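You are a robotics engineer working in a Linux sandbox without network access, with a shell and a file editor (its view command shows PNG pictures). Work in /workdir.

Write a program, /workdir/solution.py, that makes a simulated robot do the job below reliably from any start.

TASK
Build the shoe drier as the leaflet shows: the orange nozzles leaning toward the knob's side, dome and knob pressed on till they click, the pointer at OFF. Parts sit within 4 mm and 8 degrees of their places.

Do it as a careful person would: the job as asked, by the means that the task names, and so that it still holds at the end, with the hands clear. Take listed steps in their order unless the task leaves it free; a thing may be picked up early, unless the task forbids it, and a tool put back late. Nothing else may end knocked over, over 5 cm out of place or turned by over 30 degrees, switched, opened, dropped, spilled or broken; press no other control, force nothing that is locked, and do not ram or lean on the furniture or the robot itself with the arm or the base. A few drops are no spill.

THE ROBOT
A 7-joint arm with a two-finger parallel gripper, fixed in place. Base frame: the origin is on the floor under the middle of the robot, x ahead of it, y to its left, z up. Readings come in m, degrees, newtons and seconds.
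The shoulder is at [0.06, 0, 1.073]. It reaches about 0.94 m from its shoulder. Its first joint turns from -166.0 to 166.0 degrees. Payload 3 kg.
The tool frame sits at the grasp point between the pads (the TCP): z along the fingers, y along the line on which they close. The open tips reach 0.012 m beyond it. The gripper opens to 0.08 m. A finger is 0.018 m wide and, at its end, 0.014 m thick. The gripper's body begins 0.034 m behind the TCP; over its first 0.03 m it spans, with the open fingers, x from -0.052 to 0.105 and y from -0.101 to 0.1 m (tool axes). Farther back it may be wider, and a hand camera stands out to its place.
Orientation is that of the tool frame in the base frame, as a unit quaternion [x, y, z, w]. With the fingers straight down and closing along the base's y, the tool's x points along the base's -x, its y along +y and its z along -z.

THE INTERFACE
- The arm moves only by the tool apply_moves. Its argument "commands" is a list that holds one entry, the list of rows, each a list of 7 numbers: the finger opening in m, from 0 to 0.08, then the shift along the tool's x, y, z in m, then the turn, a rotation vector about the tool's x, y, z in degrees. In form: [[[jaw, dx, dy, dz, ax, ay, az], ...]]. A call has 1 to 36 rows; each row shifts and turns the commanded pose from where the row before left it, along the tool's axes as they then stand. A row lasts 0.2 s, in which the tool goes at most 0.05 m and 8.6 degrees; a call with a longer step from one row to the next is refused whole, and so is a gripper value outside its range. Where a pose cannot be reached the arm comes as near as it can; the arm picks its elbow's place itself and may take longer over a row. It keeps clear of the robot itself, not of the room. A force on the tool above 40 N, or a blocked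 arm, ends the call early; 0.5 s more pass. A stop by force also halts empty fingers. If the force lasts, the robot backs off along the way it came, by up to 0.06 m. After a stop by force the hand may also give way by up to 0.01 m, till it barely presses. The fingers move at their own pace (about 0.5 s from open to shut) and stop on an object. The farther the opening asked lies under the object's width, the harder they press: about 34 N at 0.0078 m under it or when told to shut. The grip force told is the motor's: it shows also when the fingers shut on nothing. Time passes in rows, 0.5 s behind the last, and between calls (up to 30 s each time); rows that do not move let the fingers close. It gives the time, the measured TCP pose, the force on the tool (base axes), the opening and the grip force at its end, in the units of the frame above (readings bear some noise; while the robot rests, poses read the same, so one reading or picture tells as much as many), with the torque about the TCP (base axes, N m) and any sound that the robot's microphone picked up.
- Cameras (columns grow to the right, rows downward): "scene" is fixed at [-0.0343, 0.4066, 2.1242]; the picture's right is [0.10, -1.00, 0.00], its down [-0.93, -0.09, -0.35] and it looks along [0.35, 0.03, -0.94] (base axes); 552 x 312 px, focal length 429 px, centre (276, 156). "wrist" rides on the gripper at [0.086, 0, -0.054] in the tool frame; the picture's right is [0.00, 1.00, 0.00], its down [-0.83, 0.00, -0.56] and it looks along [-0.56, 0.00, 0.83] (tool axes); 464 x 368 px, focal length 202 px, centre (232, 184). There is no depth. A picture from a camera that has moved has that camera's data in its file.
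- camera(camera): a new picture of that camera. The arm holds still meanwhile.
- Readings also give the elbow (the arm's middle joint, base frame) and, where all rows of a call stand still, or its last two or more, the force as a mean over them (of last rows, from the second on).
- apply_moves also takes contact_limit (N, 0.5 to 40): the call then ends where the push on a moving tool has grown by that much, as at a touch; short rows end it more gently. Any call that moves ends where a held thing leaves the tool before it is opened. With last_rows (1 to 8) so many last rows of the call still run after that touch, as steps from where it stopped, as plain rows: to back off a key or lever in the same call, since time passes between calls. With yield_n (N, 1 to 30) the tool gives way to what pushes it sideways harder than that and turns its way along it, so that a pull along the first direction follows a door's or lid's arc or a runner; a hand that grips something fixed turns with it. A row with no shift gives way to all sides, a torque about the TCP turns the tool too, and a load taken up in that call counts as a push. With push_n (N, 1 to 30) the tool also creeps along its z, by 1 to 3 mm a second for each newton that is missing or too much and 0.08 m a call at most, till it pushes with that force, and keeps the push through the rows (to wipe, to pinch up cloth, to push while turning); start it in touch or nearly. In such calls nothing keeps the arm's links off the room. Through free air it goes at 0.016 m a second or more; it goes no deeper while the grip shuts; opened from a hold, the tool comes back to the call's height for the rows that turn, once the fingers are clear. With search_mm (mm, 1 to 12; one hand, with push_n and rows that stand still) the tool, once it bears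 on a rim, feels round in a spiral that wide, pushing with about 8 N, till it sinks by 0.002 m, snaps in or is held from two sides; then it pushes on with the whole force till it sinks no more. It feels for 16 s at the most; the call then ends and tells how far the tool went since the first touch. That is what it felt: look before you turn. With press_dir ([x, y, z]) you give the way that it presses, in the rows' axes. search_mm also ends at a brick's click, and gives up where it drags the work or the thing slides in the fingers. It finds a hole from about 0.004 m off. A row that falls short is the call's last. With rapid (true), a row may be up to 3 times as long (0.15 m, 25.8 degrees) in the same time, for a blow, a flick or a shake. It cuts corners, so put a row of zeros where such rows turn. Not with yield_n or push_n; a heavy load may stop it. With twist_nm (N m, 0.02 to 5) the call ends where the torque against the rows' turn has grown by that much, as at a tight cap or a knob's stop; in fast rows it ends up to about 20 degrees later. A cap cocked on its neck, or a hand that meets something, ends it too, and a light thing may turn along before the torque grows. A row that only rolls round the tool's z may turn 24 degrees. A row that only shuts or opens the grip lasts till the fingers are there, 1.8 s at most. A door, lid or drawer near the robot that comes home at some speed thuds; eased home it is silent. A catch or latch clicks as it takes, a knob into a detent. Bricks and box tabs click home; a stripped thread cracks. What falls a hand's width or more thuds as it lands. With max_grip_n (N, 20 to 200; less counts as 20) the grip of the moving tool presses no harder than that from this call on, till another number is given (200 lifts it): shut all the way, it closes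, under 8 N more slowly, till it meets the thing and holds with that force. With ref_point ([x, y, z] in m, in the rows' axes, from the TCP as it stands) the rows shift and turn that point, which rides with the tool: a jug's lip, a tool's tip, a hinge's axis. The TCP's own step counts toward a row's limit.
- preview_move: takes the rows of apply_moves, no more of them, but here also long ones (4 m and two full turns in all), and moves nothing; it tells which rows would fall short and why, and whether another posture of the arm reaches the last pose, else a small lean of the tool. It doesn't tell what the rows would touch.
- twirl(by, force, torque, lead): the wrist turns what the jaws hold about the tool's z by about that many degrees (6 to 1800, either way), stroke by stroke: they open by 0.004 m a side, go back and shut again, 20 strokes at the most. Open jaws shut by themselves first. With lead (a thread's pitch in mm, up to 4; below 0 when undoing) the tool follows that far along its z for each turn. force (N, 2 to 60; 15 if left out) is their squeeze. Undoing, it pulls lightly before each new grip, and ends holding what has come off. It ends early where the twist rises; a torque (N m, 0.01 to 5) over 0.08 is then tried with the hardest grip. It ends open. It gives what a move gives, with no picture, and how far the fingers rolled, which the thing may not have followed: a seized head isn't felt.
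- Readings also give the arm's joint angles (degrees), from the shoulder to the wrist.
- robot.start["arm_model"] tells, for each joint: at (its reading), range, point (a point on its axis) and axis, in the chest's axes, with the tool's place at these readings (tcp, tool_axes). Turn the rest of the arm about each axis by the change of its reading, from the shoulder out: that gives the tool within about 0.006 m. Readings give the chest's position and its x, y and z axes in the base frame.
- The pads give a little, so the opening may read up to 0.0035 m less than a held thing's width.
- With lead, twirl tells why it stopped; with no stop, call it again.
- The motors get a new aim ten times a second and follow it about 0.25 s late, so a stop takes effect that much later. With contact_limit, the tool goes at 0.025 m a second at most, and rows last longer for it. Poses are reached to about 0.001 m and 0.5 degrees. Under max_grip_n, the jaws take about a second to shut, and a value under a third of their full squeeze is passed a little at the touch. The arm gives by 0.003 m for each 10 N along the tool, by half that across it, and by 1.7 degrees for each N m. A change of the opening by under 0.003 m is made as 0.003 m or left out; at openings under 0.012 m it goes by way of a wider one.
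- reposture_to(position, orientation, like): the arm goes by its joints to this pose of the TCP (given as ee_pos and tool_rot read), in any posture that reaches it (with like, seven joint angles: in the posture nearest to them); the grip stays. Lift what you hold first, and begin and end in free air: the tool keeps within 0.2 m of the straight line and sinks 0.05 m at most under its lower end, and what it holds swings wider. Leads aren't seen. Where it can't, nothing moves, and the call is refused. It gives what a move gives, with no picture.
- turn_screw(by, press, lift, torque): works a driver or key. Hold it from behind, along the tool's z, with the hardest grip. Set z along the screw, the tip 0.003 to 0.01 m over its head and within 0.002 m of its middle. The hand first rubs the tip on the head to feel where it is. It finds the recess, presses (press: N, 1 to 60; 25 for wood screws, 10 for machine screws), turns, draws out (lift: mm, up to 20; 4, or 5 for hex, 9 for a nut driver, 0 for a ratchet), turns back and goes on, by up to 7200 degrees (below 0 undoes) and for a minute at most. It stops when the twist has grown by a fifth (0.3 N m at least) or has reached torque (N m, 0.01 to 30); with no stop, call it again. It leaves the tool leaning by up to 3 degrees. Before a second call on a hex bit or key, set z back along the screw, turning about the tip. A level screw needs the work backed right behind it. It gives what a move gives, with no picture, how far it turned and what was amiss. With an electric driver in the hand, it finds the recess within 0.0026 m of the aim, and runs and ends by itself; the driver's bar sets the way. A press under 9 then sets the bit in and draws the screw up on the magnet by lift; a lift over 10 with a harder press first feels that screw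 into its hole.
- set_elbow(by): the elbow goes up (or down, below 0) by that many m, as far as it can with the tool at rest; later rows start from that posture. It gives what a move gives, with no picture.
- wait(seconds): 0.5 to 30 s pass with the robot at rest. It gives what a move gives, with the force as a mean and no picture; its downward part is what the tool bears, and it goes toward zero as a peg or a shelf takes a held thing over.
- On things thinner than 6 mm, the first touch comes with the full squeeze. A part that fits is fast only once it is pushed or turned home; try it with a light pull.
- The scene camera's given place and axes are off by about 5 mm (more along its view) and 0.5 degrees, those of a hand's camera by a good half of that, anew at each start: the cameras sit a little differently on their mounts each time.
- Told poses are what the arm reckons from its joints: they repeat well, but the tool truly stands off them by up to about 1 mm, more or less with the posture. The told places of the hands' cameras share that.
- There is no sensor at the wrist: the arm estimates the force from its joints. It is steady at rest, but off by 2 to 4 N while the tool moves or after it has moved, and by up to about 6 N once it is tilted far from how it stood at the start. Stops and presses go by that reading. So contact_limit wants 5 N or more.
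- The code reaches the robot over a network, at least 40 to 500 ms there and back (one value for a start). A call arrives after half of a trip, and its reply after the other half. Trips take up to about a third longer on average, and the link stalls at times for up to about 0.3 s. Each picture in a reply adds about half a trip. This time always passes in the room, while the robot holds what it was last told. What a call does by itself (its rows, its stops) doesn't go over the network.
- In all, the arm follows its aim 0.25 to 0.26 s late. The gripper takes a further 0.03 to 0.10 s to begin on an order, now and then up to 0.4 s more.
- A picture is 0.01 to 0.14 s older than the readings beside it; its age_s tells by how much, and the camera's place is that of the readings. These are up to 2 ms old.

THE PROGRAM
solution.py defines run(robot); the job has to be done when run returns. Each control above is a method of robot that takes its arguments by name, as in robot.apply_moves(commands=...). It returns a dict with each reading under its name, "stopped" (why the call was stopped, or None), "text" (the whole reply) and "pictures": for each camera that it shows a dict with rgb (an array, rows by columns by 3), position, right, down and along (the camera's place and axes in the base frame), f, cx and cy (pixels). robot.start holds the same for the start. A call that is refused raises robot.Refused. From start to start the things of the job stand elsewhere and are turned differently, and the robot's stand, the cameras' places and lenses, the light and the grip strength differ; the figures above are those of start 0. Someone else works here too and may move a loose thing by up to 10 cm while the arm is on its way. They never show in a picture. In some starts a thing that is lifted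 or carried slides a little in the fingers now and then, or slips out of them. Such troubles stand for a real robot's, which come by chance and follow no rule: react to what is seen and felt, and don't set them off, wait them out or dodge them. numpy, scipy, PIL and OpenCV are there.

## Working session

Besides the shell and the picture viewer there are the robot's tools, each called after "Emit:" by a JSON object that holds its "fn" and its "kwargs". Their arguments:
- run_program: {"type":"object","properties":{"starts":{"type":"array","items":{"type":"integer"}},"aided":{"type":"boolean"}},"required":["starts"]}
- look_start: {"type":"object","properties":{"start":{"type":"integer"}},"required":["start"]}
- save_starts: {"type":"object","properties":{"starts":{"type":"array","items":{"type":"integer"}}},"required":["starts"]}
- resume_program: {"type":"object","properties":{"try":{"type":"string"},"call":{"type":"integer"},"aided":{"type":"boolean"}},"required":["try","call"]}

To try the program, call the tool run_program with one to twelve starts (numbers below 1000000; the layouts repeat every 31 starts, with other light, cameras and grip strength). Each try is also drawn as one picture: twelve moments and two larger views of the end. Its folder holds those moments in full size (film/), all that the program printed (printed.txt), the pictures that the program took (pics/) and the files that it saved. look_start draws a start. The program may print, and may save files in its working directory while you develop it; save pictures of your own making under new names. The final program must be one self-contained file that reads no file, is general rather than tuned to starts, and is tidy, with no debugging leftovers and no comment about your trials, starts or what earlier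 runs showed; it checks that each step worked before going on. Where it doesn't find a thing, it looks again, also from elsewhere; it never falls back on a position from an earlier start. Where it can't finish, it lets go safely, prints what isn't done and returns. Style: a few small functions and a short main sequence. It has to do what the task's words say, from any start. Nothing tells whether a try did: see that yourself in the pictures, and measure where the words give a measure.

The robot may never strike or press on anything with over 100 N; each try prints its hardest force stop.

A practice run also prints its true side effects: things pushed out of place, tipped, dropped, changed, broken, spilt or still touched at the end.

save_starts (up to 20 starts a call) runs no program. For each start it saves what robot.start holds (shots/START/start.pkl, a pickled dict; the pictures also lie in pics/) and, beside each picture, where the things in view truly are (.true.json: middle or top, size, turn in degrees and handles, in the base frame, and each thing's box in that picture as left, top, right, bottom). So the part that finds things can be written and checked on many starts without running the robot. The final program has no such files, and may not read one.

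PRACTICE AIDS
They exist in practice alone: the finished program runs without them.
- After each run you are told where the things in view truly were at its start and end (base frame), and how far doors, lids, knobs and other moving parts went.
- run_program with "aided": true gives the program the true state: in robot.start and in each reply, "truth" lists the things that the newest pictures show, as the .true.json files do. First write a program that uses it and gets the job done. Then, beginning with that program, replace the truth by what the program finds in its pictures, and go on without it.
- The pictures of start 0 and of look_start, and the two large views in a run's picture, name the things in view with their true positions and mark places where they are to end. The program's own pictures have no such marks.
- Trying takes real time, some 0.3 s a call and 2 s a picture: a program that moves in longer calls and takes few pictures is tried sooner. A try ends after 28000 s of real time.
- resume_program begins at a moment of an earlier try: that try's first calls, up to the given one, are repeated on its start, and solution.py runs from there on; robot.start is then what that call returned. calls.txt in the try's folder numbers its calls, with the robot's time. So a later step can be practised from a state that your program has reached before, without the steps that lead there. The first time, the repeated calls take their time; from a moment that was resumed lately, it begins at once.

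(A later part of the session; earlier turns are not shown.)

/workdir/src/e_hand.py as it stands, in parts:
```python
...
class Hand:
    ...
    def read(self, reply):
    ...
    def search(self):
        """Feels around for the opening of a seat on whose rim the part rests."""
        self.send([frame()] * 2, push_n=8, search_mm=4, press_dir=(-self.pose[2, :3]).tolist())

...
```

```bash
cd /workdir && cat src/e_hand.py src/f_task.py src/dev_suffix.py; cat mk.py ed.py lg.py
```

```text
# ---------------------------------------------------------------- the hand

class Hand:
    """The arm with its gripper and its camera. A part that it holds moves along in the model."""

    def __init__(self, robot):
        self.robot, self.camera = robot, Camera()
        self.opening, self.part, self.grip, self.width, self.clicked = 0.08, None, None, 0.08, False
        self.read(robot.start)

    def read(self, reply):
        self.pose = frame(reply["ee_pos"])
        self.pose[:3, :3] = Rotation.from_quat(reply["tool_rot"]).as_matrix()
        self.width, self.stopped = reply["grip_width"], reply["stopped"]
        self.clicked |= any(sound in str(reply.get("heard")) for sound in ("snap", "click"))
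        if self.part:
            self.part.pose = self.pose @ self.grip
            if self.width < 0.008:
                kind, self.part = self.part.kind, None
                raise Trouble(f"the {kind} slipped out of the fingers")

    def send(self, steps, **options):
        rows = [[float(value) for value in (self.opening, *step[:3, 3], *turn_of(step))] for step in steps]
        for first in range(0, len(rows), 36):
            self.read(self.robot.apply_moves(commands=[rows[first:first + 36]], **options))
            if self.stopped:
                break

    def steps(self, goal, stride):
        whole = inverse(self.pose) @ goal
        count = 1 + int(max(np.linalg.norm(whole[:3, 3]) / stride, np.linalg.norm(turn_of(whole)) / 7))
        poses = between(self.pose, goal, count)
        return list(inverse(np.array([self.pose, *poses[:-1]])) @ poses)

    def move(self, goal):
        """Goes straight to the goal through free air, downward only slowly, and comes to rest."""
        stride = 0.03 if goal[2, 3] > self.pose[2, 3] else 0.011
        self.send(self.steps(goal, stride) + [frame()])
        if self.stopped:
            raise Trouble("the arm was stopped on its way")

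    def feel(self, goal, force, stride=0.005):
        """Goes toward the goal until something resists with this force; tells whether it did."""
        self.send(self.steps(goal, stride), contact_limit=force)
        return bool(self.stopped)

    def rise(self, height=HOVER):
        self.move(raised(self.pose, height))

    def search(self):
        """Feels around for the opening of a seat on whose rim the part rests."""
        self.send([frame()] * 2, push_n=8, search_mm=4, press_dir=(-self.pose[2, :3]).tolist())

    def travel(self, goal, things, floor=0.0):
        """Goes to the goal over the things, swinging no lower than the floor."""
        balls = hand_balls(max(self.width, self.opening))
        if self.part:
            balls = np.vstack([balls, part_balls(self.part, self.grip)])
        first, last = route(Room(things, self.part), self.pose, goal, balls, floor)
        if not close(first, self.pose, 0.002, 1):
            self.move(first)
        self.read(self.robot.reposture_to(position=last[:3, 3].tolist(), like=joints_for(last[None])[0].tolist(),
                                          orientation=Rotation.from_matrix(last[:3, :3]).as_quat().tolist()))
        if self.stopped:
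            raise Trouble("the arm was stopped on its way")
        self.move(goal)

    def jaws(self, opening):
        self.opening = opening
        self.send([frame()] * 2)

    def hold(self, part, pose):
        self.part, self.grip, part.pose = part, inverse(self.pose) @ pose, pose

    def release(self, opening):
        self.part = None
        self.jaws(opening)

    def look(self):
        return View(self.robot.camera(camera="wrist")["pictures"]["wrist"], self.camera, self.pose, self.width)


# ---------------------------------------------------------------- the job

SEARCH_ORDER = ["shoe nozzle", "glove nozzle", "plug", "long duct", "collar", "short duct", "dome", "knob"]
IN_HAND = (0.0015, 0.0015, 0.0007, 1.5, 1.5, 3)
UNDER_HAND = (0.003, 0.003, 0.0007, 0.2, 0.2, 1)
IN_SOCKET = (0.0003, 0.0003, 0.0005, 1, 1, 2)
ON_SEAT = (0.0007, 0.0007, 0.003, 1, 1, 5)
CLOSE_UP = (4, 3, 2, 1.5, 1, 0.7)


def survey_poses(place, things):
    """Poses that show the table around this place from the front, from behind and from above."""
    bearing, reach = bearing_of(place), min(reach_of(place), 0.72)
    low = 1.08 if any(thing.seat and thing.kind == "long duct" for thing in things) else 1.03
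    return ([tool_pose(around_robot(bearing + turn, 0.53, 1.16), bearing + turn, -10) for turn in (-32, 3, 38)]
            + [tool_pose(around_robot(bearing + turn, 0.76, 1.14), bearing + turn + 180, -15) for turn in (35, 12, -10, -30)]
            + [tool_pose(around_robot(bearing, reach, low), bearing + turn) for turn in (90, -90)])


def without(things, thing):
    return [other for other in things if other is not thing]


class Job:
    """What is known of the table, and the steps of the work."""

    def __init__(self, robot):
        self.robot, self.hand, self.things, self.bare, self.origin = robot, Hand(robot), [], None, None
        self.looked_ahead = False

    @property
    def base(self):
        return self.things[0]

    def put_base(self, pose):
        """Takes over a new pose of the base, and of the parts on it."""
        change = upright(*pose[:2, 3], TABLE, yaw_of(pose)) @ inverse(self.base.pose)
        for thing in self.things:
            if thing is self.base or thing.seat:
                thing.pose = change @ thing.pose

    def survey(self):
        """Finds the base, the leaflet and all loose parts."""
        hand, views = self.hand, []
        place = middle(self.base) if self.things else rough_base_place(View(self.robot.start["pictures"]["scene"], Camera()))[0]
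        for pose in survey_poses(place, self.things):
            hand.travel(pose, self.things, floor=1.03)
            views.append(hand.look())
        hand.camera.table_colour = table_colour(views, table_grid(place, 0.3, 0.01))
        if self.things:
            self.things = [thing for thing in self.things if thing not in loose(self.things)]
        else:
            base = find_base(views, place)
            if not base:
                raise Trouble("the drier's base was not found")
            for view in views:
                view.refresh()
            self.things = [base] + find_leaflet(views, base)
        votes = Votes(views, middle(self.base), 0.7, self.things)
        for kind in SEARCH_ORDER:
            count = sum(seat.kind == kind for seat in empty_seats(self.things))
            self.things += find_parts(votes, kind, count, self.things) if count else []
        self.bare, self.looked_ahead = votes.bare_places(self.things), False

    def inspect(self, part, any_yaw=False):
        """Looks closely at a loose part and corrects its pose."""
        turns = (0, -30, 30, -60, 60, 90) if any_yaw and HANDLING[part.kind].symmetry == 180 else (0,)
        poses = [part.pose @ upright(0, 0, 0, turn) for turn in turns]
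        score, seen = settle(part.kind, poses, [self.hand.look()], without(self.things, part))
        if score < 0.3:
            raise Trouble(f"the {part.kind} is not where it was")
        part.pose = twin(part.kind, upright(*seen.pose[:2, 3], TABLE, yaw_of(seen.pose)), part.pose)

    def take(self, move, crosswise=False):
        """Grips the part and lifts it; gives the move as it then stands."""
        hand, part = self.hand, move.part
        for _ in range(3):
            if not np.isfinite(move.strain):
                break
            before, hand.opening = part.pose, move.opening
            hand.travel(raised(part.pose @ move.take, HOVER), self.things)
            self.inspect(part, any_yaw=True)
            if close(part.pose, before, 0.006, 10):
                self.grasp(move)
                return move
            move = best_move(part, move.goal, Room(self.things, part), crosswise)
        raise Trouble(f"the {part.kind} cannot be reached")

    def grasp(self, move):
        hand, part = self.hand, move.part
        hand.move(raised(part.pose @ move.take, 0.035))
        if hand.feel(part.pose @ move.take, 8):
            raise Trouble(f"the fingers met something on their way to the {part.kind}")
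        self.inspect(part)
        if not close(hand.pose, part.pose @ move.take, 0.005, 12):
            raise Trouble(f"the {part.kind} has moved")
        hand.move(part.pose @ move.take)
        hand.jaws(0)
        if not 0.65 * move.width < hand.width < move.width + 0.004:
            raise Trouble(f"the {part.kind} is not rightly between the fingers")
        self.origin = replace(move, goal=part.pose, leave=move.take)
        hand.hold(part, part.pose)
        hand.rise()

    def measure_grip(self, view):
        """Corrects the pose of the part in the hand, where it may have slid or turned."""
        hand, others = self.hand, without(self.things, self.hand.part)

        def trial(pose):
            part = Thing(hand.part.kind, pose)
            fit(part, [view], others, IN_HAND, CLOSE_UP, axes=frame(hand.pose[:3, 3]))
            return agreement(part, [view], others), part.pose

        score, pose = trial(hand.part.pose)
        if score < 0.45 or not close(pose, hand.part.pose, 0.0025, 4):
            starts = [hand.part.pose @ upright(0, 0, 0, turn) for turn in (-60, -30, 30, 60)]
            starts += [raised(hand.pose @ frame(turn=(0, swing, 0)) @ hand.grip, -drop)
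                       for swing in (-16, -8, 0, 8, 16) for drop in (0, 0.004, 0.008, 0.012)]
            score, pose = trial(max([(score + 0.03, pose), *map(trial, starts)], key=lambda found: found[0])[1])
        hand.hold(hand.part, pose)

    def measure_base(self, view):
        """The base's pose as this view gives it."""
        base = replace(self.base)
        fit(base, [view], self.things[1:], UNDER_HAND, CLOSE_UP)
        if agreement(base, [view], self.things[1:]) < 0.25:
            raise Trouble("the base is not where it was")
        self.put_base(base.pose)
        return base.pose

    def measure_seat(self, view, base, seat):
        """The seat's pose in the base's frame; that of a nozzle leans with the duct under it."""
        for duct in self.things:
            if duct.seat and "duct" in duct.kind and "nozzle" in seat.kind and all(duct.seat.place[:2, 3] == seat.place[:2, 3]):
                seen = Thing(duct.kind, base @ duct.seat.place)
                fit(seen, [view], without(self.things, duct), IN_SOCKET, CLOSE_UP)
                return inverse(base) @ seen.pose @ inverse(duct.seat.place) @ seat.place
        return seat.place

    def tool_for(self, goal, move, height=0.0):
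        """Where the tool has to be for the part in the hand to stand so high over the goal."""
        like = move.goal @ move.leave @ self.hand.grip
        return raised(twin(move.part.kind, goal, like), height) @ inverse(self.hand.grip)

    def line_up(self, move, seat):
        """Brings the part in the hand just over its seat, by sight; gives the seat's pose."""
        hand, height, place = self.hand, HANDLING[seat.kind].entry + 0.006, None
        hand.travel(self.tool_for(self.base.pose @ seat.place, move, 0.055), self.things)
        for look in range(4):
            view = hand.look()
            self.measure_grip(view)
            base = self.measure_base(view)
            place = self.measure_seat(view, base, seat) if place is None else place
            tool = self.tool_for(base @ place, move, height)
            settled = close(tool, hand.pose, 0.002, 2)
            hand.move(tool)
            if settled:
                break
        return base @ place

    def press(self, move, goal, search):
        """Lowers the part into its seat and presses it home; tells whether it went in."""
        hand, handling = self.hand, HANDLING[move.part.kind]

        def gap():
            return move.part.pose[2, 3] - goal[2, 3]

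        hand.clicked = False
        hand.feel(self.tool_for(goal, move, -0.005), 7, 0.003)
        if search and gap() > handling.entry - 0.003:
            hand.search()
        for force in (handling.push, min(handling.push + 12, 33)):
            hand.feel(raised(hand.pose, -gap() - 0.004 - force * 0.0004), force, 0.0015)
            if (hand.clicked if handling.clicks else gap() < 0.002) or gap() > handling.entry - 0.003:
                break
        return hand.clicked or gap() < handling.entry / 2

    def check(self, part):
        """Looks whether the part sits on its seat."""
        view = self.hand.look()
        goal, others = self.measure_base(view) @ part.seat.place, without(self.things, part)
        seen = Thing(part.kind, goal)
        fit(seen, [view], others, ON_SEAT, CLOSE_UP)
        if agreement(seen, [view], others) < 0.25 or not close(twin(part.kind, seen.pose, goal), goal, 0.0035, 7):
            raise Trouble(f"the {part.kind} does not sit on its seat")

    def mount(self, seat):
        hand, move = self.hand, easiest_move(seat, self.things)
        if not move.part:
            raise Trouble(f"no {seat.kind} was found")
        move = self.take(move)
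        for attempt in range(3):
            goal = self.line_up(move, seat)
            if self.press(move, goal, search=attempt > 0) or hand.feel(raised(hand.pose, 0.025), 7, 0.002):
                break
        else:
            raise Trouble(f"the {seat.kind} does not go in")
        hand.release(move.opening)
        move.part.pose, move.part.seat = self.base.pose @ seat.place, seat
        hand.rise()
        self.check(move.part)

    def set_down(self, move):
        """Stands the part in the hand on the table, at the move's goal."""
        hand = self.hand
        hand.travel(self.tool_for(move.goal, move, HOVER), self.things)
        self.measure_grip(hand.look())
        goal = upright(*move.goal[:3, 3], yaw_of(move.part.pose))
        hand.move(self.tool_for(goal, move, 0.015))
        hand.feel(self.tool_for(goal, move, -0.006), 7, 0.003)
        hand.release(move.opening)
        move.part.pose = upright(*move.part.pose[:2, 3], TABLE, yaw_of(move.part.pose))
        hand.rise()
        self.inspect(move.part, any_yaw=True)

    def make_room(self):
        """Moves parts aside that would be hard to take: for the next step, and for all before tall parts go up."""
        seats = empty_seats(self.things)
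        if self.looked_ahead or seats[0].kind in ("plug", "dome", "knob", "collar"):
            seats = seats[:1]
        else:
            self.looked_ahead = True
        for _ in range(6):
            move = clearing_move(seats, self.things, self.bare)
            if not move:
                break
            self.set_down(self.take(move, crosswise=True))

    def back_off(self):
        """Puts back what the hand holds, and lifts the open hand."""
        hand = self.hand
        if hand.part and not hand.feel(raised(hand.pose, 0.03), 7):
            self.set_down(self.origin)
        else:
            hand.release(min(0.08, max(hand.opening, hand.width + 0.012)))
            hand.rise()

    def withdraw(self):
        bearing = bearing_of(self.hand.pose[:3, 3])
        self.hand.travel(tool_pose(around_robot(bearing, 0.4, 1.15), bearing), self.things, floor=1.03)


def run(robot):
    job, surveyed = Job(robot), False
    for _ in range(4):
        try:
            if surveyed:
                job.back_off()
            surveyed = True
            job.survey()
            while empty_seats(job.things):
                job.make_room()
                job.mount(empty_seats(job.things)[0])
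            break
        except (Trouble, robot.Refused) as trouble:
            print("Trouble:", trouble)
    job.withdraw()
    missing = [seat.kind for seat in empty_seats(job.things)]
    print("Not mounted: " + ", ".join(missing) if missing else "The shoe drier is built.")


# ================= development instrumentation
import pickle, time, traceback
LOG = open('log.txt', 'w')
SHOTS = []
def say(*a):
    LOG.write(' '.join(str(x) for x in a) + '\n'); LOG.flush()
def mm(v): return np.round(np.asarray(v) * 1000, 1).tolist()
def pp(p): return f'{mm(p[:3,3])} y{yaw_of(p):.1f} t{np.degrees(np.arccos(min(1,abs(p[2,2])))):.1f}'
def dd(a, b):
    return f'd{mm(b[:3,3]-a[:3,3])} r{np.round(turn_of(b@inverse(a)),1).tolist()}'
JOB = []; TRUE = []
class Spy:
    def __init__(s, r): s.r = r; s.start = r.start; s.Refused = r.Refused; s.n = 0; s.last = r.start
    def __getattr__(s, name):
        def call(**k):
            s.n += 1
            try: rep = getattr(s.r, name)(**k)
            except s.r.Refused as e:
                say('   REFUSED', name, e); raise
            if name == 'camera':
                j = JOB[0]; c = dict(rep['pictures'][k['camera']])
                c.update(tool=j.hand.pose, w=j.hand.width, offset=j.hand.camera.offset, colour=j.hand.camera.table_colour, truth=rep.get('truth'), name=TAG[-1], call=s.n,
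                         things=[(t.kind, t.pose, SEATS.index(t.seat) if t.seat else None, t is j.hand.part) for t in j.things])
                c['rgb'] = cv2.imencode('.png', np.asarray(c['rgb']))[1]
                say(f'   #{s.n} shot {len(SHOTS)}'); SHOTS.append(c)
                for t in c['truth'] or []:
                    if t['name'] in ('shoe drier leaflet',): continue
                    old = [x for x in TRUE if x[0] == t['name']]; h = j.hand.pose[:3, 3]
                    d = min([np.linalg.norm(np.subtract(x[1], t['centre'])) for x in old] + [9])
                    near = np.linalg.norm(np.subtract(t['centre'], h)[:2]) < .03
                    if d > .003 and not near and not TAG[-1].startswith('survey') or (d > .003 and TAG[-1].startswith('survey') and len(SHOTS) > 9) or (t['tilt'] > 3 and d > .001): say('  TRUTH', t['name'], t['centre'], t['yaw'], 'tilt', t['tilt'], 'd%.3f' % d, 'held' if near else '')
                    if d > .001: TRUE.append((t['name'], t['centre']))
            else:
                s.last = rep
                opt = {a: b for a, b in k.items() if a in ('contact_limit', 'push_n')}
                st = rep['stopped'] or ''
                if 'changed by as much' in st: st = 'CL'
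                say(f'   #{s.n} {name[:3]} t{rep["t"]} {mm(rep["ee_pos"])} F{rep["force"]} w{rep["grip_width"]}', opt or '', rep.get('heard') or '', st[:200],
                    rep['joint angles'] if name[:3] == 'rep' else '', rep['text'][-420:].replace('\n', '|') if 'search_mm' in k else '', [x for x in rep['text'].split('\n') if 'short' in x or 'could not' in x] or '')
            return rep
        return call
TAG = ['']
def wrap(cls, name, show=None):
    f = getattr(cls, name)
    def g(self, *a, **k):
        what = next((x.kind if hasattr(x, 'kind') else x.part.kind for x in a if hasattr(x, 'kind') or getattr(x, 'part', None)), '')
        TAG.append(f'{name} {what}'); say(' ' * (len(TAG) - 2) + '>', name, what)
        try:
            r = f(self, *a, **k)
            if show: say('  =', name, show(self, r, *a))
            return r
        except Trouble as e:
            say('  !!', name, e); raise
        finally: TAG.pop()
    setattr(cls, name, g)
wrap(Job, 'survey', lambda s, r: '; '.join(f'{t.kind} {pp(t.pose)}' for t in s.things) + f' | cam {mm(s.hand.camera.offset[:3,3])} {np.round(turn_of(s.hand.camera.offset),2)} bare {len(s.bare)}')
wrap(Job, 'take', lambda s, r, m: f'strain {r.strain:.1f} lean {np.degrees(np.arcsin(r.take[2,0])):.0f} w {r.width}')
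wrap(Job, 'press', lambda s, r, m, g: f'{r} clicked {s.hand.clicked} {dd(g, twin(m.part.kind, m.part.pose, g))}')
for n in [n for n in ('mount', 'inspect', 'line_up', 'check', 'set_down', 'back_off', 'grasp') if hasattr(Job, n)]: wrap(Job, n)
QUIET = [0]
_mg = Job.measure_grip
def _measure_grip(self, view):
    p = self.hand.part.pose; QUIET[0] = 9; t0 = time.process_time()
    try: _mg(self, view)
    finally: QUIET[0] = 0
    say('     grip', dd(p, twin(self.hand.part.kind, self.hand.part.pose, p)), 'a%.2f' % _agree(self.hand.part, [view], self.things), 'MULTI' if time.process_time() - t0 > .6 else '')
Job.measure_grip = _measure_grip
_fit, _agree = fit, agreement
def fit(thing, views, *a, **k):
    p = thing.pose; _fit(thing, views, *a, **k)
    if len(views) == 1 and QUIET[0] < 3 and not TAG[-1].startswith(('inspect', 'survey')): say('     fit', thing.kind, dd(p, thing.pose), 'a%.2f' % _agree(thing, views, a[0]))
_settle = settle
def settle(kind, poses, views, others):
    r = _settle(kind, poses, views, others)
    if not TAG[-1].startswith('survey'): say('     settle', kind, 'a%.2f' % r[0], dd(poses[0], twin(kind, r[1].pose, poses[0])))
    return r
_init = Job.__init__
def _new(self, robot): _init(self, robot); JOB.append(self)
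Job.__init__ = _new
_run = run
def run(robot):
    t0 = time.time(); spy = Spy(robot)
    try: _run(spy)
    except Exception: say(traceback.format_exc()); print(traceback.format_exc()[-600:])
    finally:
        pickle.dump(SHOTS, open('shots.pkl', 'wb')); say('end', spy.last['t'], 'real', round(time.time() - t0), 'cpu', round(time.process_time()), spy.last.get('stops so far'))
import glob,sys
src=''.join(open(f).read() for f in sorted(glob.glob('/workdir/src/[a-z]_*.py')))
if 'final' not in sys.argv: src+=open('/workdir/src/dev_suffix.py').read()
for a in sys.argv[1:]:
    if a.endswith('.py'): src+=open(a).read()
compile(src,'s','exec'); open('/workdir/solution.py','w').write(src); print(len(src.splitlines()),'lines')
def sub(path,a,b):
    path='/workdir/src/'+path; s=open(path).read(); assert s.count(a)==1,(path,s.count(a),a); open(path,'w').write(s.replace(a,b))
def cut(path,a,b,new):
    "replaces from a up to (not including) b; b=None: to the end"
    path='/workdir/src/'+path; s=open(path).read(); assert s.count(a)==1,(path,s.count(a),a); i=s.index(a); j=len(s) if b is None else s.index(b,i+1)
    open(path,'w').write(s[:i]+new+s[j:])
"""lg.py RUNPREFIX : short digest of the logs"""
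import sys,glob,re
for f in sorted(glob.glob(f'/workdir/runs/{sys.argv[1]}*/log.txt')):
    out=[]; cur=''; lows=[]
    L=open(f).read().split('\n')
    for i,l in enumerate(L):
        s=l.strip()
        if s.startswith('> mount'): cur=s[8:]
        if s.startswith('> set_down'): out.append('ASIDE '+s[11:])
        if s.startswith('!!') and not L[i-1].strip().startswith('!!'): out.append(f'[{i}] '+s)
        if s.startswith(('TRUTH','REFUSED','Traceback','end')): out.append(f'[{i}] '+s[:170])
        if 'MULTI' in s: out.append(f'[{i}] {cur} '+s)
        if s.startswith('= press False'): out.append(f'[{i}] {cur} '+s[:70])
        if s.startswith('= press True') and cur in('dome','knob') and 'clicked False' in s: out.append(f'[{i}] {cur} NOCLICK '+s[:70])
        if s.startswith('#') and re.search('passed its limit|blocked|short|could not|thud|pop|crack',s): out.append(f'[{i}] {cur} '+s[:230])
        a=re.search(r' a(0\.\d\d)',s)
        if a and float(a[1])<.42: lows.append(f'{i}:{s.split(" d[")[0].split(" a0")[0]} {a[1]}')
    print('==',f.split('/')[-2]); print('\n'.join('  '+o for o in out))
    if lows: print('  low:',', '.join(lows[:10]))
```

```bash
cd /workdir && for s in 0 11 29 27; do echo "=== $s"; grep -n "press False\|> mount" runs/014_start$s/log.txt | head -30; done; ls runs/014_start11; ls runs
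```

```text
=== 0
30:> mount plug
69:> mount dome
108:> mount knob
148:> mount collar
187:> mount collar
287:> mount long duct
327:> mount long duct
366:> mount shoe nozzle
401:  = press False clicked False d[1.1, 0.2, 11.1] r[0.2, -0.2, -0.4]
432:  = press False clicked False d[-2.9, -3.1, 23.5] r[-0.5, 0.1, 1.3]
458:> mount shoe nozzle
498:> mount short duct
538:> mount short duct
578:> mount glove nozzle
619:> mount glove nozzle
=== 11
31:> mount plug
70:> mount dome
109:> mount knob
147:> mount collar
188:> mount collar
288:> mount long duct
328:> mount long duct
368:> mount shoe nozzle
410:> mount shoe nozzle
445:  = press False clicked False d[0.5, 0.3, 18.1] r[0.4, -0.1, 0.1]
476:  = press False clicked False d[-0.1, 0.3, 23.5] r[0.3, 0.1, 0.4]
495:  = press False clicked False d[5.3, -6.4, 24.3] r[-0.0, -0.3, 0.1]
=== 29
30:> mount plug
69:> mount dome
108:> mount knob
147:> mount collar
187:> mount collar
320:> mount long duct
360:> mount long duct
392:  = press False clicked False d[0.9, 0.0, 23.3] r[0.0, -0.3, 0.4]
417:> mount shoe nozzle
452:  = press False clicked False d[0.9, 2.2, 13.2] r[0.4, -0.2, 0.1]
482:  = press False clicked False d[0.6, 1.0, 23.9] r[0.4, 0.2, -0.1]
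501:  = press False clicked False d[0.5, 0.4, 11.7] r[0.2, -0.4, -0.1]
551:> mount shoe nozzle
625:> mount shoe nozzle
665:> mount short duct
704:> mount short duct
744:> mount glove nozzle
784:> mount glove nozzle
819:  = press False clicked False d[0.5, 0.6, 11.0] r[0.1, -0.2, 0.2]
=== 27
30:> mount plug
69:> mount dome
138:> mount knob
177:> mount collar
218:> mount collar
287:> mount long duct
327:> mount long duct
367:> mount shoe nozzle
409:> mount shoe nozzle
449:> mount short duct
493:> mount short duct
533:> mount glove nozzle
568:  = press False clicked False d[1.0, 0.5, 12.3] r[-0.3, -0.1, 0.1]
calls.txt
film
film.png
log.txt
pics
printed.txt
shots.pkl
solution.py
002_start1
004_start12
006_start1
007_start26
008_start26
009_start26
010_start26
011_start1
011_start11
011_start3
011_start31
011_start33
011_start35
011_start38
011_start41
011_start5
011_start6
011_start8
011_start9
012_start12
012_start13
012_start14
012_start15
012_start16
012_start17
012_start18
012_start19
012_start20
012_start21
013_start17
013_start9
014_start0
014_start11
014_start12
014_start17
014_start2
014_start23
014_start27
014_start29
```

```bash
cd /workdir && awk '/> mount shoe nozzle/{p=1} p{print; n++} n>95{exit}' runs/014_start11/log.txt | cut -c1-260
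```

```text
> mount shoe nozzle
 > take shoe nozzle
   #217 app t381.2 [599.9, 368.8, 988.1] F[0.5, 0.8, -1.2] w0.0499      
   #218 rep t386.0 [798.3, 79.6, 987.9] F[-0.1, 1.0, -0.2] w0.0499    [5.7, 40.4, 0.7, 71.2, -0.3, 68.5, -172.0]  
   #219 app t390.0 [798.2, 77.9, 827.1] F[1.6, 0.5, -0.7] w0.0499      
  > inspect shoe nozzle
   #220 shot 52
     settle shoe nozzle a0.71 d[0.5, 0.7, 0.2] r[0.0, 0.0, -0.6]
  > grasp shoe nozzle
   #221 app t391.7 [799.5, 80.3, 816.7] F[-0.3, 0.5, -1.1] w0.0499      
   #222 app t393.9 [798.6, 79.9, 781.5] F[0.2, 1.6, -0.7] w0.0499 {'contact_limit': 8}     
   > inspect shoe nozzle
   #223 shot 53
     settle shoe nozzle a0.64 d[0.2, -0.1, 0.7] r[0.0, 0.0, 0.2]
   #224 app t395.6 [798.7, 79.4, 782.3] F[-0.4, 1.7, -1.4] w0.0499      
   #225 app t397.0 [798.7, 79.4, 782.3] F[-0.4, 1.6, -1.4] w0.0341      
   #226 app t398.4 [798.3, 79.9, 827.7] F[1.6, 0.9, -1.2] w0.0341      
  = take strain 0.0 lean -0 w 0.0344
 > line_up shoe nozzle
   #227 app t401.1 [798.3, 78.8, 1007.4] F[0.6, 1.4, -0.2] w0.0341      
   #228 rep t406.1 [512.9, 453.1, 1031.1] F[0.4, 0.5, -0.9] w0.0341    [44.9, 17.7, 0.1, 100.9, 0.1, 61.1, -1.4]  
   #229 app t407.4 [512.7, 453.3, 1030.9] F[0.1, 0.0, -0.2] w0.0341      
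   #230 shot 54
     grip d[-0.1, 0.6, 0.3] r[0.4, -0.2, -0.4] a0.75 
     fit base d[0.4, -0.1, -0.4] r[0.1, -0.1, -0.0] a0.88
     fit long duct d[-0.0, -0.0, 0.1] r[0.1, 0.0, -0.7] a0.79
   #231 app t409.6 [513.2, 451.0, 1001.6] F[2.2, 0.0, 0.4] w0.0341      
   #232 shot 55
     grip d[-0.4, -0.3, 0.4] r[0.0, 0.0, 0.1] a0.73 
     fit base d[-0.3, -0.4, -0.3] r[0.1, -0.2, 0.0] a0.86
   #233 app t411.4 [513.2, 452.0, 1002.8] F[1.4, 0.0, 0.2] w0.0341      
 > press shoe nozzle
   #234 app t414.1 [513.3, 452.0, 985.0] F[0.9, 0.6, 0.7] w0.0341 {'contact_limit': 7}  CL   
   #235 app t416.1 [513.5, 452.1, 984.9] F[0.4, 0.8, 0.7] w0.0341 {'contact_limit': 10}  CL   
   #236 app t420.4 [514.0, 452.5, 975.3] F[0.6, 0.3, 2.0] w0.0341 {'contact_limit': 22}  CL   
  = press True clicked False d[1.3, 1.0, 0.5] r[0.4, -0.4, 0.0]
   #237 app t421.8 [513.5, 452.1, 974.9] F[1.1, 0.2, 0.0] w0.0502      
   #238 app t423.2 [513.1, 452.6, 1020.0] F[0.2, 0.9, -0.3] w0.0502      
 > check shoe nozzle
   #239 shot 56
     fit base d[0.1, 0.2, -0.2] r[0.1, -0.1, -0.0] a0.88
     fit shoe nozzle d[0.3, -0.4, 0.8] r[0.3, 0.0, -0.7] a0.68
> mount shoe nozzle
 > take shoe nozzle
   #240 app t425.2 [512.9, 452.3, 1027.4] F[1.1, 0.5, -0.4] w0.0502      
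   #241 rep t427.6 [683.7, 252.1, 1027.7] F[0.7, -0.2, -0.1] w0.0502    [22.0, 24.0, -0.1, 91.9, 0.2, 64.3, -6.9]  
   #242 app t433.1 [685.0, 249.0, 827.8] F[-0.4, 2.0, -0.4] w0.0502      
  > inspect shoe nozzle
   #243 shot 57
     settle shoe nozzle a0.67 d[-1.0, -0.9, 0.9] r[0.0, -0.0, -0.6]
  > grasp shoe nozzle
   #244 app t435.1 [683.0, 250.4, 817.6] F[0.3, 0.6, -0.4] w0.0502      
   #245 app t437.5 [683.1, 249.9, 781.3] F[0.4, 0.6, -0.9] w0.0502 {'contact_limit': 8}     
   > inspect shoe nozzle
   #246 shot 58
     settle shoe nozzle a0.73 d[-0.3, -0.3, 1.0] r[0.0, -0.1, 0.2]
   #247 app t439.2 [682.1, 250.1, 782.4] F[1.2, 0.1, -0.8] w0.0502      
   #248 app t440.6 [682.1, 250.1, 782.3] F[1.2, 0.2, -0.7] w0.0343      
   #249 app t442.0 [682.3, 250.0, 826.8] F[-0.1, 1.1, -1.6] w0.0343      
  = take strain 0.1 lean -0 w 0.0344
 > line_up shoe nozzle
   #250 app t444.5 [681.5, 249.7, 1006.8] F[0.2, 0.3, -1.0] w0.0343      
   #251 rep t446.1 [598.5, 369.7, 1030.9] F[-0.6, 1.4, 0.0] w0.0343    [33.0, 20.5, 1.5, 96.5, -0.4, 63.6, -11.8]  
   #252 app t447.3 [599.6, 368.7, 1030.7] F[-0.6, 1.3, 0.6] w0.0343      
   #253 shot 59
     grip d[-0.1, 0.8, 0.9] r[0.3, -0.3, 0.1] a0.71 
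     fit base d[-0.2, 0.1, 0.1] r[0.0, -0.0, 0.0] a0.90
     fit long duct d[-0.0, -0.0, 0.1] r[0.1, -0.0, 0.1] a0.81
   #254 app t449.5 [598.5, 367.9, 1002.3] F[-0.3, 0.7, 0.0] w0.0343      
   #255 shot 60
     grip d[0.3, 0.1, 0.2] r[-0.0, -0.1, 0.1] a0.72 
     fit base d[0.1, -0.1, 0.1] r[0.1, 0.0, -0.0] a0.87
   #256 app t451.3 [598.7, 367.9, 1002.4] F[-0.2, 0.3, 0.2] w0.0343      
 > press shoe nozzle
   #257 app t453.3 [599.8, 367.6, 993.5] F[0.3, -1.2, 0.4] w0.0343 {'contact_limit': 7}  CL   
   #258 app t455.7 [599.5, 367.8, 993.2] F[0.6, 0.1, 0.4] w0.0343 {'contact_limit': 10}  CL   
   #259 app t458.6 [599.3, 367.4, 992.9] F[-0.4, 0.4, 0.2] w0.0343 {'contact_limit': 22}  CL   
  = press False clicked False d[0.5, 0.3, 18.1] r[0.4, -0.1, 0.1]
   #260 app t462.0 [599.0, 366.5, 1017.2] F[0.7, 1.3, -1.7] w0.0343 {'contact_limit': 7}     
 > line_up shoe nozzle
   #261 app t463.3 [599.6, 366.8, 1036.7] F[-0.6, 1.2, -2.0] w0.0343      
   #262 rep t464.3 [599.2, 367.8, 1037.7] F[-0.3, 1.3, -2.2] w0.0343    [32.3, 20.2, 2.2, 95.9, -0.6, 64.7, -11.6]  
   #263 app t465.5 [598.5, 369.3, 1029.6] F[0.0, 1.4, -0.8] w0.0343      
   #264 shot 61
  TRUTH long air duct [0.594, 0.379, 0.91] -44.0 tilt 8 d0.014 held
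     grip d[-0.4, 0.2, 0.0] r[0.1, 0.1, 0.2] a0.73 
     fit base d[-0.1, 0.2, 0.1] r[0.1, 0.0, 0.0] a0.88
     fit long duct d[-0.0, -0.0, -0.0] r[0.2, -0.2, -0.1] a0.25
   #265 app t467.8 [601.6, 367.7, 1017.4] F[1.2, 2.2, 22.4] w0.0343      
   #266 shot 62
  TRUTH long air duct [0.595, 0.38, 0.9] -44.0 tilt 10 d0.010 held
     grip d[0.6, 1.7, -0.4] r[1.4, -0.7, 0.1] a0.74 
     fit base d[0.1, 0.3, -0.0] r[0.2, -0.1, -0.0] a0.83
   #267 app t469.8 [597.8, 367.7, 1003.3] F[0.0, 2.3, 25.2] w0.0343      
   #268 shot 63
  TRUTH long air duct [0.595, 0.376, 0.899] -44.0 tilt 6 d0.004 held
```

```bash
cd /workdir && cat > pr.py <<'E'
import sys,glob,re
kinds=sys.argv[2] if len(sys.argv)>2 else 'nozzle'
for f in sorted(glob.glob(f'/workdir/runs/{sys.argv[1]}*/log.txt')):
    L=open(f).read().split('\n')
    for i,l in enumerate(L):
        s=l.strip()
        if s.startswith('> press') and re.search(kinds,s):
            j=i+1; zs=[]
            k=i-1
            while not re.search(r'#\d+ app',L[k]): k-=1
            z0=float(re.search(r'\[.*?, .*?, (.*?)\]',L[k])[1])
            while not L[j].strip().startswith(('= press','!!')):
                m=re.search(r'#(\d+) \w+ t\S+ \[(.*?), (.*?), (.*?)\] F(\[.*?\]) w\S+ (\{.*?\})?(.*)',L[j])
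                if m: zs.append(f'{z0-float(m[4]):.1f}'+('' if 'CL' in m[7] else '*')+('s' if 'snap' in m[7] else ''))
                j+=1
            print(f.split('/')[-2],i,s[8:],' '.join(zs),'|',L[j].strip()[8:].replace('clicked ',''))
E
python pr.py 01 'nozzle'; python pr.py 014 'duct'
```

```text
013_start9 337 shoe nozzle 24.7 25.3 | True False d[1.1, 0.8, 0.5] r[-0.1, -0.4, -0.1]
013_start9 418 shoe nozzle 25.6 25.6 | True False d[1.0, 0.3, 0.1] r[0.3, -0.3, -0.1]
013_start9 550 glove nozzle 4.6 6.6* 7.9 8.7 21.8 | True False d[4.4, -1.6, -0.5] r[1.8, 0.6, 0.2]
013_start9 601 glove nozzle 7.2 7.3 8.8 22.3 | True False d[1.5, 2.2, 0.2] r[0.0, -0.3, 0.0]
014_start0 396 shoe nozzle 14.1 14.2 16.9 | False False d[1.1, 0.2, 11.1] r[0.2, -0.2, -0.4]
014_start0 427 shoe nozzle 0.2 3.4* 6.1 | False False d[-2.9, -3.1, 23.5] r[-0.5, 0.1, 1.3]
014_start0 446 shoe nozzle 4.3 27.6* 27.9 | True False d[0.0, -1.3, 0.1] r[0.3, -0.1, -0.0]
014_start0 487 shoe nozzle 27.0 27.0 | True False d[0.9, 0.3, -0.0] r[0.2, -0.1, 0.2]
014_start0 608 glove nozzle 24.9 24.9 | True False d[0.4, 0.1, -0.9] r[0.0, 0.1, 0.1]
014_start0 649 glove nozzle 9.0 9.0 24.3* | True False d[1.2, 1.1, -0.9] r[-0.0, -0.4, -0.4]
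014_start11 398 shoe nozzle 17.8 17.9 27.5 | True False d[1.3, 1.0, 0.5] r[0.4, -0.4, 0.0]
014_start11 440 shoe nozzle 8.9 9.2 9.5 | False False d[0.5, 0.3, 18.1] r[0.4, -0.1, 0.1]
014_start11 471 shoe nozzle 0.2 2.9* 2.4 | False False d[-0.1, 0.3, 23.5] r[0.3, 0.1, 0.4]
014_start11 490 shoe nozzle 1.3 3.1* 3.2 | False False d[5.3, -6.4, 24.3] r[-0.0, -0.3, 0.1]
014_start27 397 shoe nozzle 19.3 19.8 23.8 | True False d[1.8, 1.5, 3.9] r[0.6, -0.1, 0.1]
014_start27 438 shoe nozzle 27.4 27.5 | True False d[0.7, -0.3, -0.3] r[0.1, -0.0, 0.0]
014_start27 563 glove nozzle 10.8 11.0 11.7 | False False d[1.0, 0.5, 12.3] r[-0.3, -0.1, 0.1]
014_start29 447 shoe nozzle 9.8 10.1 14.7 | False False d[0.9, 2.2, 13.2] r[0.4, -0.2, 0.1]
014_start29 477 shoe nozzle 2.8 3.1* 3.1 | False False d[0.6, 1.0, 23.9] r[0.4, 0.2, -0.1]
014_start29 496 shoe nozzle 9.8 10.1 15.5 | False False d[0.5, 0.4, 11.7] r[0.2, -0.4, -0.1]
014_start29 580 shoe nozzle 33.4* 35.9* | True False d[-0.2, 1.2, -8.0] r[0.4, -0.0, 0.2]
014_start29 654 shoe nozzle 26.8 26.9 | True False d[0.4, 1.1, 0.4] r[-0.0, -0.4, -0.3]
014_start29 773 glove nozzle 25.3 25.3 | True False d[1.1, 0.9, -1.0] r[-0.0, -0.2, -0.1]
014_start29 814 glove nozzle 9.6 9.8 13.5 | False False d[0.5, 0.6, 11.0] r[0.1, -0.2, 0.2]
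014_start29 833 glove nozzle 13.4 13.8 22.4 | True False d[1.6, -0.3, 1.4] r[0.2, -0.6, -0.3]
014_start0 316 long duct 30.0 30.0 | True False d[-0.9, 0.7, -0.2] r[0.0, 0.1, -0.1]
014_start0 355 long duct 29.4 29.4 | True False d[-0.1, -0.1, -0.1] r[-0.2, 0.3, -0.0]
014_start0 527 short duct 29.0 29.0 | True False d[0.8, 0.3, -0.0] r[-0.1, -0.1, -0.0]
014_start0 567 short duct 29.1 29.1 | True False d[0.9, 0.3, -0.1] r[-0.1, -0.1, -0.2]
014_start11 317 long duct 30.1 30.1 | True False d[0.0, 1.1, -0.1] r[0.4, 0.0, -0.2]
014_start11 357 long duct 29.3 29.3 | True False d[-0.6, 0.6, 0.1] r[0.3, 0.0, 0.1]
014_start27 316 long duct 29.8 29.8 | True False d[-0.2, -0.1, -0.3] r[0.1, 0.1, -0.4]
014_start27 356 long duct 29.1 29.1 | True False d[0.5, -0.5, -0.1] r[-0.0, -0.2, -0.3]
014_start27 482 short duct 29.5 29.5 | True False d[-0.1, 0.0, -0.9] r[0.0, 0.1, 0.1]
014_start27 522 short duct 29.4 29.4 | True False d[-0.2, 0.2, -0.3] r[-0.1, 0.0, -0.0]
014_start29 349 long duct 29.7 29.7 | True False d[-0.4, -0.6, -0.4] r[-0.3, 0.2, -0.2]
014_start29 388 long duct 6.2 6.2 | False False d[0.9, 0.0, 23.3] r[0.0, -0.3, 0.4]
014_start29 405 long duct 6.5 30.4* 30.8 | True False d[-1.2, -1.7, -1.4] r[0.1, -0.0, -0.4]
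014_start29 693 short duct 31.2 31.2 | True False d[0.0, -0.1, -1.1] r[-0.2, -0.2, 0.0]
014_start29 733 short duct 29.6 29.6 | True False d[-0.1, 0.4, -0.2] r[-0.0, 0.2, 0.1]
```

```bash
cd /workdir && cat runs/014_start11/printed.txt | cut -c1-400 | tail -30; sed -n 390,460p runs/014_start0/log.txt | cut -c1-330
```

```text
Trouble: the shoe nozzle does not go in
Trouble: the arm was stopped on its way
Trouble: the arm was stopped on its way
Trouble: the shoe nozzle is not where it was
Not mounted: shoe nozzle, short duct, short duct, glove nozzle, glove nozzle
     fit base d[0.2, 0.2, -0.2] r[0.0, -0.0, 0.1] a0.83
     fit long duct d[-0.0, 0.0, 0.1] r[0.0, -0.1, -0.2] a0.73
   #229 app t383.6 [627.4, 518.7, 1002.4] F[2.4, -2.1, -0.2] w0.0346      
   #230 shot 55
     grip d[0.3, -0.8, 0.2] r[-0.2, -0.0, -0.0] a0.62 
     fit base d[0.0, 0.1, 0.0] r[0.1, -0.0, -0.1] a0.82
   #231 app t385.0 [627.5, 517.3, 1002.7] F[1.5, -2.1, -0.6] w0.0346      
 > press shoe nozzle
   #232 app t387.3 [626.8, 517.7, 988.6] F[1.2, -1.6, -0.8] w0.0346 {'contact_limit': 7}  CL   
   #233 app t389.2 [627.0, 517.7, 988.5] F[0.7, -1.5, 0.2] w0.0346 {'contact_limit': 10}  CL   
   #234 app t392.6 [628.3, 518.2, 985.8] F[0.4, -1.0, -0.2] w0.0346 {'contact_limit': 22}  CL   
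  = press False clicked False d[1.1, 0.2, 11.1] r[0.2, -0.2, -0.4]
   #235 app t395.8 [627.0, 517.5, 1009.9] F[1.2, -0.8, -2.5] w0.0346 {'contact_limit': 7}     
 > line_up shoe nozzle
   #236 app t396.8 [627.4, 517.8, 1030.3] F[0.9, -1.5, -1.7] w0.0346      
   #237 rep t397.7 [628.4, 518.6, 1029.5] F[1.0, -0.5, -1.9] w0.0346    [42.6, 46.9, -0.4, 54.2, 0.6, 78.5, 86.5]  
   #238 app t398.7 [627.2, 518.8, 1029.6] F[0.8, -0.1, -2.3] w0.0346      
   #239 shot 56
  TRUTH long air duct [0.619, 0.524, 0.918] -134.0 tilt 5 d0.016 held
  TRUTH shoe nozzle [0.618, 0.527, 1.02] -134.0 tilt 5 d0.002 held
     grip d[-3.0, 2.2, 1.4] r[1.6, 2.4, 0.3] a0.62 MULTI
     fit base d[-0.3, 0.0, 0.3] r[0.1, -0.0, 0.1] a0.82
     fit long duct d[-0.0, 0.1, -0.0] r[-0.8, -1.1, -0.6] a0.36
   #240 app t401.2 [625.9, 520.7, 1012.2] F[0.1, 0.4, 12.9] w0.0346      
   #241 shot 57
  TRUTH long air duct [0.62, 0.525, 0.899] -134.0 tilt 4 d0.012 held
     grip d[-0.8, 0.4, 0.0] r[0.4, 0.4, 0.1] a0.64 
     fit base d[-0.2, -0.9, -0.7] r[0.0, -0.0, -0.1] a0.79
   #242 app t402.8 [626.1, 519.4, 1003.9] F[-1.7, -1.6, 17.5] w0.0346      
   #243 shot 58
  TRUTH long air duct [0.621, 0.524, 0.899] -135.0 tilt 5 d0.001 held
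     grip d[0.6, -0.4, -0.5] r[-0.5, 0.6, -1.2] a0.55 
     fit base d[0.4, 0.8, 0.1] r[0.0, -0.0, -0.0] a0.81
   #244 app t404.2 [624.9, 519.7, 1004.1] F[-1.1, -1.1, 22.5] w0.0346      
   #245 shot 59
     grip d[0.1, 0.1, -0.5] r[0.2, 0.3, 0.1] a0.58 
     fit base d[-0.1, 0.3, -0.0] r[0.0, -0.0, -0.0] a0.82
   #246 app t405.6 [624.7, 519.7, 1004.0] F[-1.3, -1.9, 24.5] w0.0346      
 > press shoe nozzle
   #247 app t406.9 [625.0, 519.9, 1003.8] F[0.0, 1.0, 0.6] w0.0346 {'contact_limit': 7}  CL   
   #248 app t424.0 [621.9, 517.3, 1000.6] F[0.3, -0.7, 6.4] w0.0346 {'push_n': 8}    force: [0.4, 0.34, 6.77]|moment: [0.3, -0.08, -0.04]|grip_width: 0.0346|gripper_force: 34.1|joint angles: [45.1, 43.5, -2.2, 64.9, -3.5, 69.3, 87.4]|elbow: [0.258, 0.1939, 1.2461]|joints allow a turn about the tool's z of: [40.0, -310.0]|the too
   #249 app t426.2 [621.9, 517.4, 997.9] F[1.6, 0.1, 1.0] w0.0346 {'contact_limit': 10}  CL   
  = press False clicked False d[-2.9, -3.1, 23.5] r[-0.5, 0.1, 1.3]
   #250 app t429.5 [621.9, 516.7, 1022.4] F[0.5, 0.0, -1.8] w0.0346 {'contact_limit': 7}     
 > line_up shoe nozzle
   #251 app t430.6 [622.1, 516.5, 1042.3] F[0.8, -1.6, -2.9] w0.0346      
   #252 rep t431.4 [628.1, 517.5, 1042.1] F[0.8, -1.9, -2.1] w0.0346    [44.3, 44.3, -1.9, 57.3, -2.3, 76.2, 86.9]  
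   #253 app t432.7 [628.1, 517.7, 1030.0] F[0.9, -1.1, -0.9] w0.0346      
   #254 shot 60
     grip d[-0.6, 0.8, 0.9] r[1.5, 0.5, 0.7] a0.60 
     fit base d[0.0, -0.3, 0.0] r[-0.0, -0.0, -0.0] a0.80
     fit long duct d[0.1, 0.1, -0.0] r[-1.3, -0.9, -1.6] a0.35
   #255 app t434.5 [625.7, 521.6, 1000.7] F[1.1, -2.1, -0.7] w0.0346      
   #256 shot 61
     grip d[0.0, 0.5, -0.3] r[0.8, 1.0, 0.5] a0.66 
     fit base d[0.1, 0.3, 0.0] r[0.0, -0.1, 0.0] a0.82
   #257 app t435.9 [624.7, 521.4, 1002.0] F[-0.3, -0.9, -1.5] w0.0346      
 > press shoe nozzle
   #258 app t437.5 [624.8, 521.2, 997.7] F[0.1, -0.8, -1.0] w0.0346 {'contact_limit': 7}  CL   
   #259 app t456.9 [625.1, 521.0, 974.4] F[1.2, -2.1, 6.7] w0.0346 {'push_n': 8}    ean force: [-0.35, -1.76, 6.21]|moment: [0.07, 0.34, -0.24]|grip_width: 0.0346|gripper_force: 33.7|joint angles: [46.9, 46.8, -4.0, 62.9, -5.2, 69.2, 92.2]|elbow: [0.26, 0.205, 1.2288]|joints allow a turn about the tool's z of: [30.0, -320.0]|the
   #260 app t458.9 [624.8, 520.4, 974.1] F[1.5, -1.4, -0.5] w0.0346 {'contact_limit': 10}  CL   
  = press True clicked False d[0.0, -1.3, 0.1] r[0.3, -0.1, -0.0]
   #261 app t460.1 [624.9, 519.6, 974.3] F[1.2, -1.2, -0.9] w0.0506      
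   #262 app t461.4 [624.7, 519.3, 1018.5] F[0.9, -0.5, -0.4] w0.0506      
 > check shoe nozzle
   #263 shot 62
     fit base d[0.1, -0.1, 0.1] r[-0.0, -0.1, -0.1] a0.80
     fit shoe nozzle d[-0.3, -0.3, -0.5] r[0.5, -0.1, -1.4] a0.58
> mount shoe nozzle
 > take shoe nozzle
   #264 rep t466.2 [703.6, 293.4, 966.6] F[-0.3, -1.4, 0.2] w0.0506    [23.3, 33.8, 1.6, 85.6, -1.3, 60.7, -56.8]  
```

```bash
cd /workdir && cat > x1.py <<'E'

def run(robot):
    def go(label, rows, **k):
        r = robot.apply_moves(commands=[rows], **k)
        print(label, np.round(np.array(r['ee_pos'])*1000,1), r['force'], r['moment'], r['stopped'], r.get('heard'), r['t'])
        return r
    Z=[0]*7
    print(robot.start['ee_pos'], robot.start['force'], robot.start['moment'])
    go('push', [Z]*4, push_n=10)
    ref=[0,0,0.036]
    for ax,name in ((4,'x'),(5,'y'),(6,'z')):
        for a in (1.5,-3,1.5):
            row=[0]*7; row[ax]=a/2
            go(f'{name}{a}', [row]*2+[Z], push_n=10, ref_point=ref)
    go('push', [Z]*6, push_n=10)
E
python mk.py final x1.py; sed -n 254,260p runs/014_start11/calls.txt | cut -c1-200
```

```text
1247 lines
254 449.5 s apply_moves
255 449.8 s camera
256 451.3 s apply_moves
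257 453.3 s apply_moves
258 455.7 s apply_moves
259 458.6 s apply_moves
260 462.0 s apply_moves
```

Emit:
{"fn": "resume_program", "kwargs": {"try": "014_start11", "call": 257}}

```text
start 11: the program ran to its end; ended at 470 s after 11 calls; force stops 0; side effects: gd toe0 is still touched; picture: runs/015_start11/film.png
truly, at the start (base frame, m): drier base middle [0.534, 0.385, 0.779], turned -44.0 degrees; cedar plug middle [0.361, 0.553, 0.755], turned 103.0 degrees; drip collar middle [0.253, 0.626, 0.751], turned -47.0 degrees; long air duct middle [0.535, 0.712, 0.82], turned -130.0 degrees; shoe nozzle middle [0.674, 0.243, 0.771], turned -62.0 degrees; short air duct middle [0.711, 0.17, 0.79], turned -74.0 degrees; glove nozzle middle [0.638, 0.124, 0.775], turned 128.0 degrees; drip collar middle [0.385, 0.725, 0.751], turned 155.0 degrees; long air duct middle [0.223, 0.482, 0.82], turned 102.0 degrees; shoe nozzle middle [0.81, 0.077, 0.771], turned 88.0 degrees; short air duct middle [0.764, 0.232, 0.79], turned -19.0 degrees; glove nozzle middle [0.691, 0.048, 0.775], turned -86.0 degrees; vent dome middle [0.353, 0.276, 0.758], turned -173.0 degrees; timer knob middle [0.454, 0.19, 0.75], turned 15.0 degrees
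truly, at the end (base frame, m): drier base middle [0.534, 0.384, 0.779], turned -44.0 degrees; drip collar middle [0.515, 0.451, 0.806], turned -45.0 degrees; long air duct middle [0.514, 0.451, 0.875], turned 136.0 degrees; shoe nozzle middle [0.593, 0.359, 0.97], turned -44.0 degrees; short air duct middle [0.394, 0.246, 0.79], turned -143.0 degrees; glove nozzle middle [0.638, 0.124, 0.775], turned 128.0 degrees; drip collar middle [0.601, 0.367, 0.806], turned -44.0 degrees; long air duct middle [0.601, 0.367, 0.875], turned -43.0 degrees; shoe nozzle middle [0.507, 0.442, 0.964], turned -44.0 degrees; short air duct middle [0.764, 0.232, 0.79], turned -19.0 degrees; glove nozzle middle [0.691, 0.048, 0.775], turned -86.0 degrees; vent dome middle [0.465, 0.378, 0.814], turned -58.0 degrees; timer knob middle [0.53, 0.316, 0.807], turned -44.0 degrees; shoe drier leaflet middle [0.706, 0.516, 0.873], turned -43.0 degrees
[0.5999, 0.3675, 0.9936] [0.3, -1.2, 0.4] [0.17, 0.19, 0.06]
push [600.2 367.9 993.3] [-0.1, -0.8, 9.9] [0.25, 0.23, 0.07] None None 455.1
x1.5 [598.7 368.3 993.1] [-0.5, -0.8, 9.3] [0.24, 0.27, -0.02] None None 456.6
x-3 [600.2 366.7 992.6] [-0.6, 0.1, 8.7] [0.24, 0.21, -0.02] None None 458.0
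x1.5 [599.7 367.3 992.5] [-0.5, 0.2, 10.4] [0.08, 0.29, 0.08] None None 459.4
y1.5 [600.5 368.9 992.6] [-0.3, 0.1, 11.0] [0.32, 0.12, 0.03] None None 460.8
y-3 [598.7 367.  991.6] [-0.7, -0.7, 8.9] [0.06, 0.4, 0.02] None None 462.2
y1.5 [599.3 367.7 991.6] [-0.4, -0.3, 8.9] [0.2, 0.26, 0.1] None None 463.6
z1.5 [599.6 367.4 991.2] [-1.0, -0.8, 10.8] [0.2, 0.27, -0.03] None None 465.0
z-3 [599.6 367.3 986.5] [0.7, 0.5, 3.5] [0.1, 0.21, -0.05] None None 466.4
z1.5 [598.8 366.9 981.7] [1.0, 0.8, 3.2] [-0.2, 0.18, 0.04] None None 467.8
push [599.6 367.5 981. ] [0.6, 0.4, 10.4] [-0.03, -0.07, 0.04] None None 469.8
```

```bash
cd /workdir && cat > x1.py <<'E'

def run(robot):
    def go(label, rows, **k):
        r = robot.apply_moves(commands=[rows], **k)
        print(label, np.round(np.array(r['ee_pos'])*1000,1), r['force'], r['moment'], r['stopped'], r.get('heard'), r['t'])
        return r
    Z=[0]*7
    print(robot.start['ee_pos'], robot.start['force'], robot.start['moment'])
    go('open', [[0.05,0,0,0,0,0,0]]*4)
    r = robot.camera(camera='wrist')
    print([(t['name'],t['centre'],t['tilt']) for t in r['truth'] if 'shoe n' in t['name'] or 'long' in t['name']])
E
python mk.py final x1.py
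```

```text
1243 lines
```

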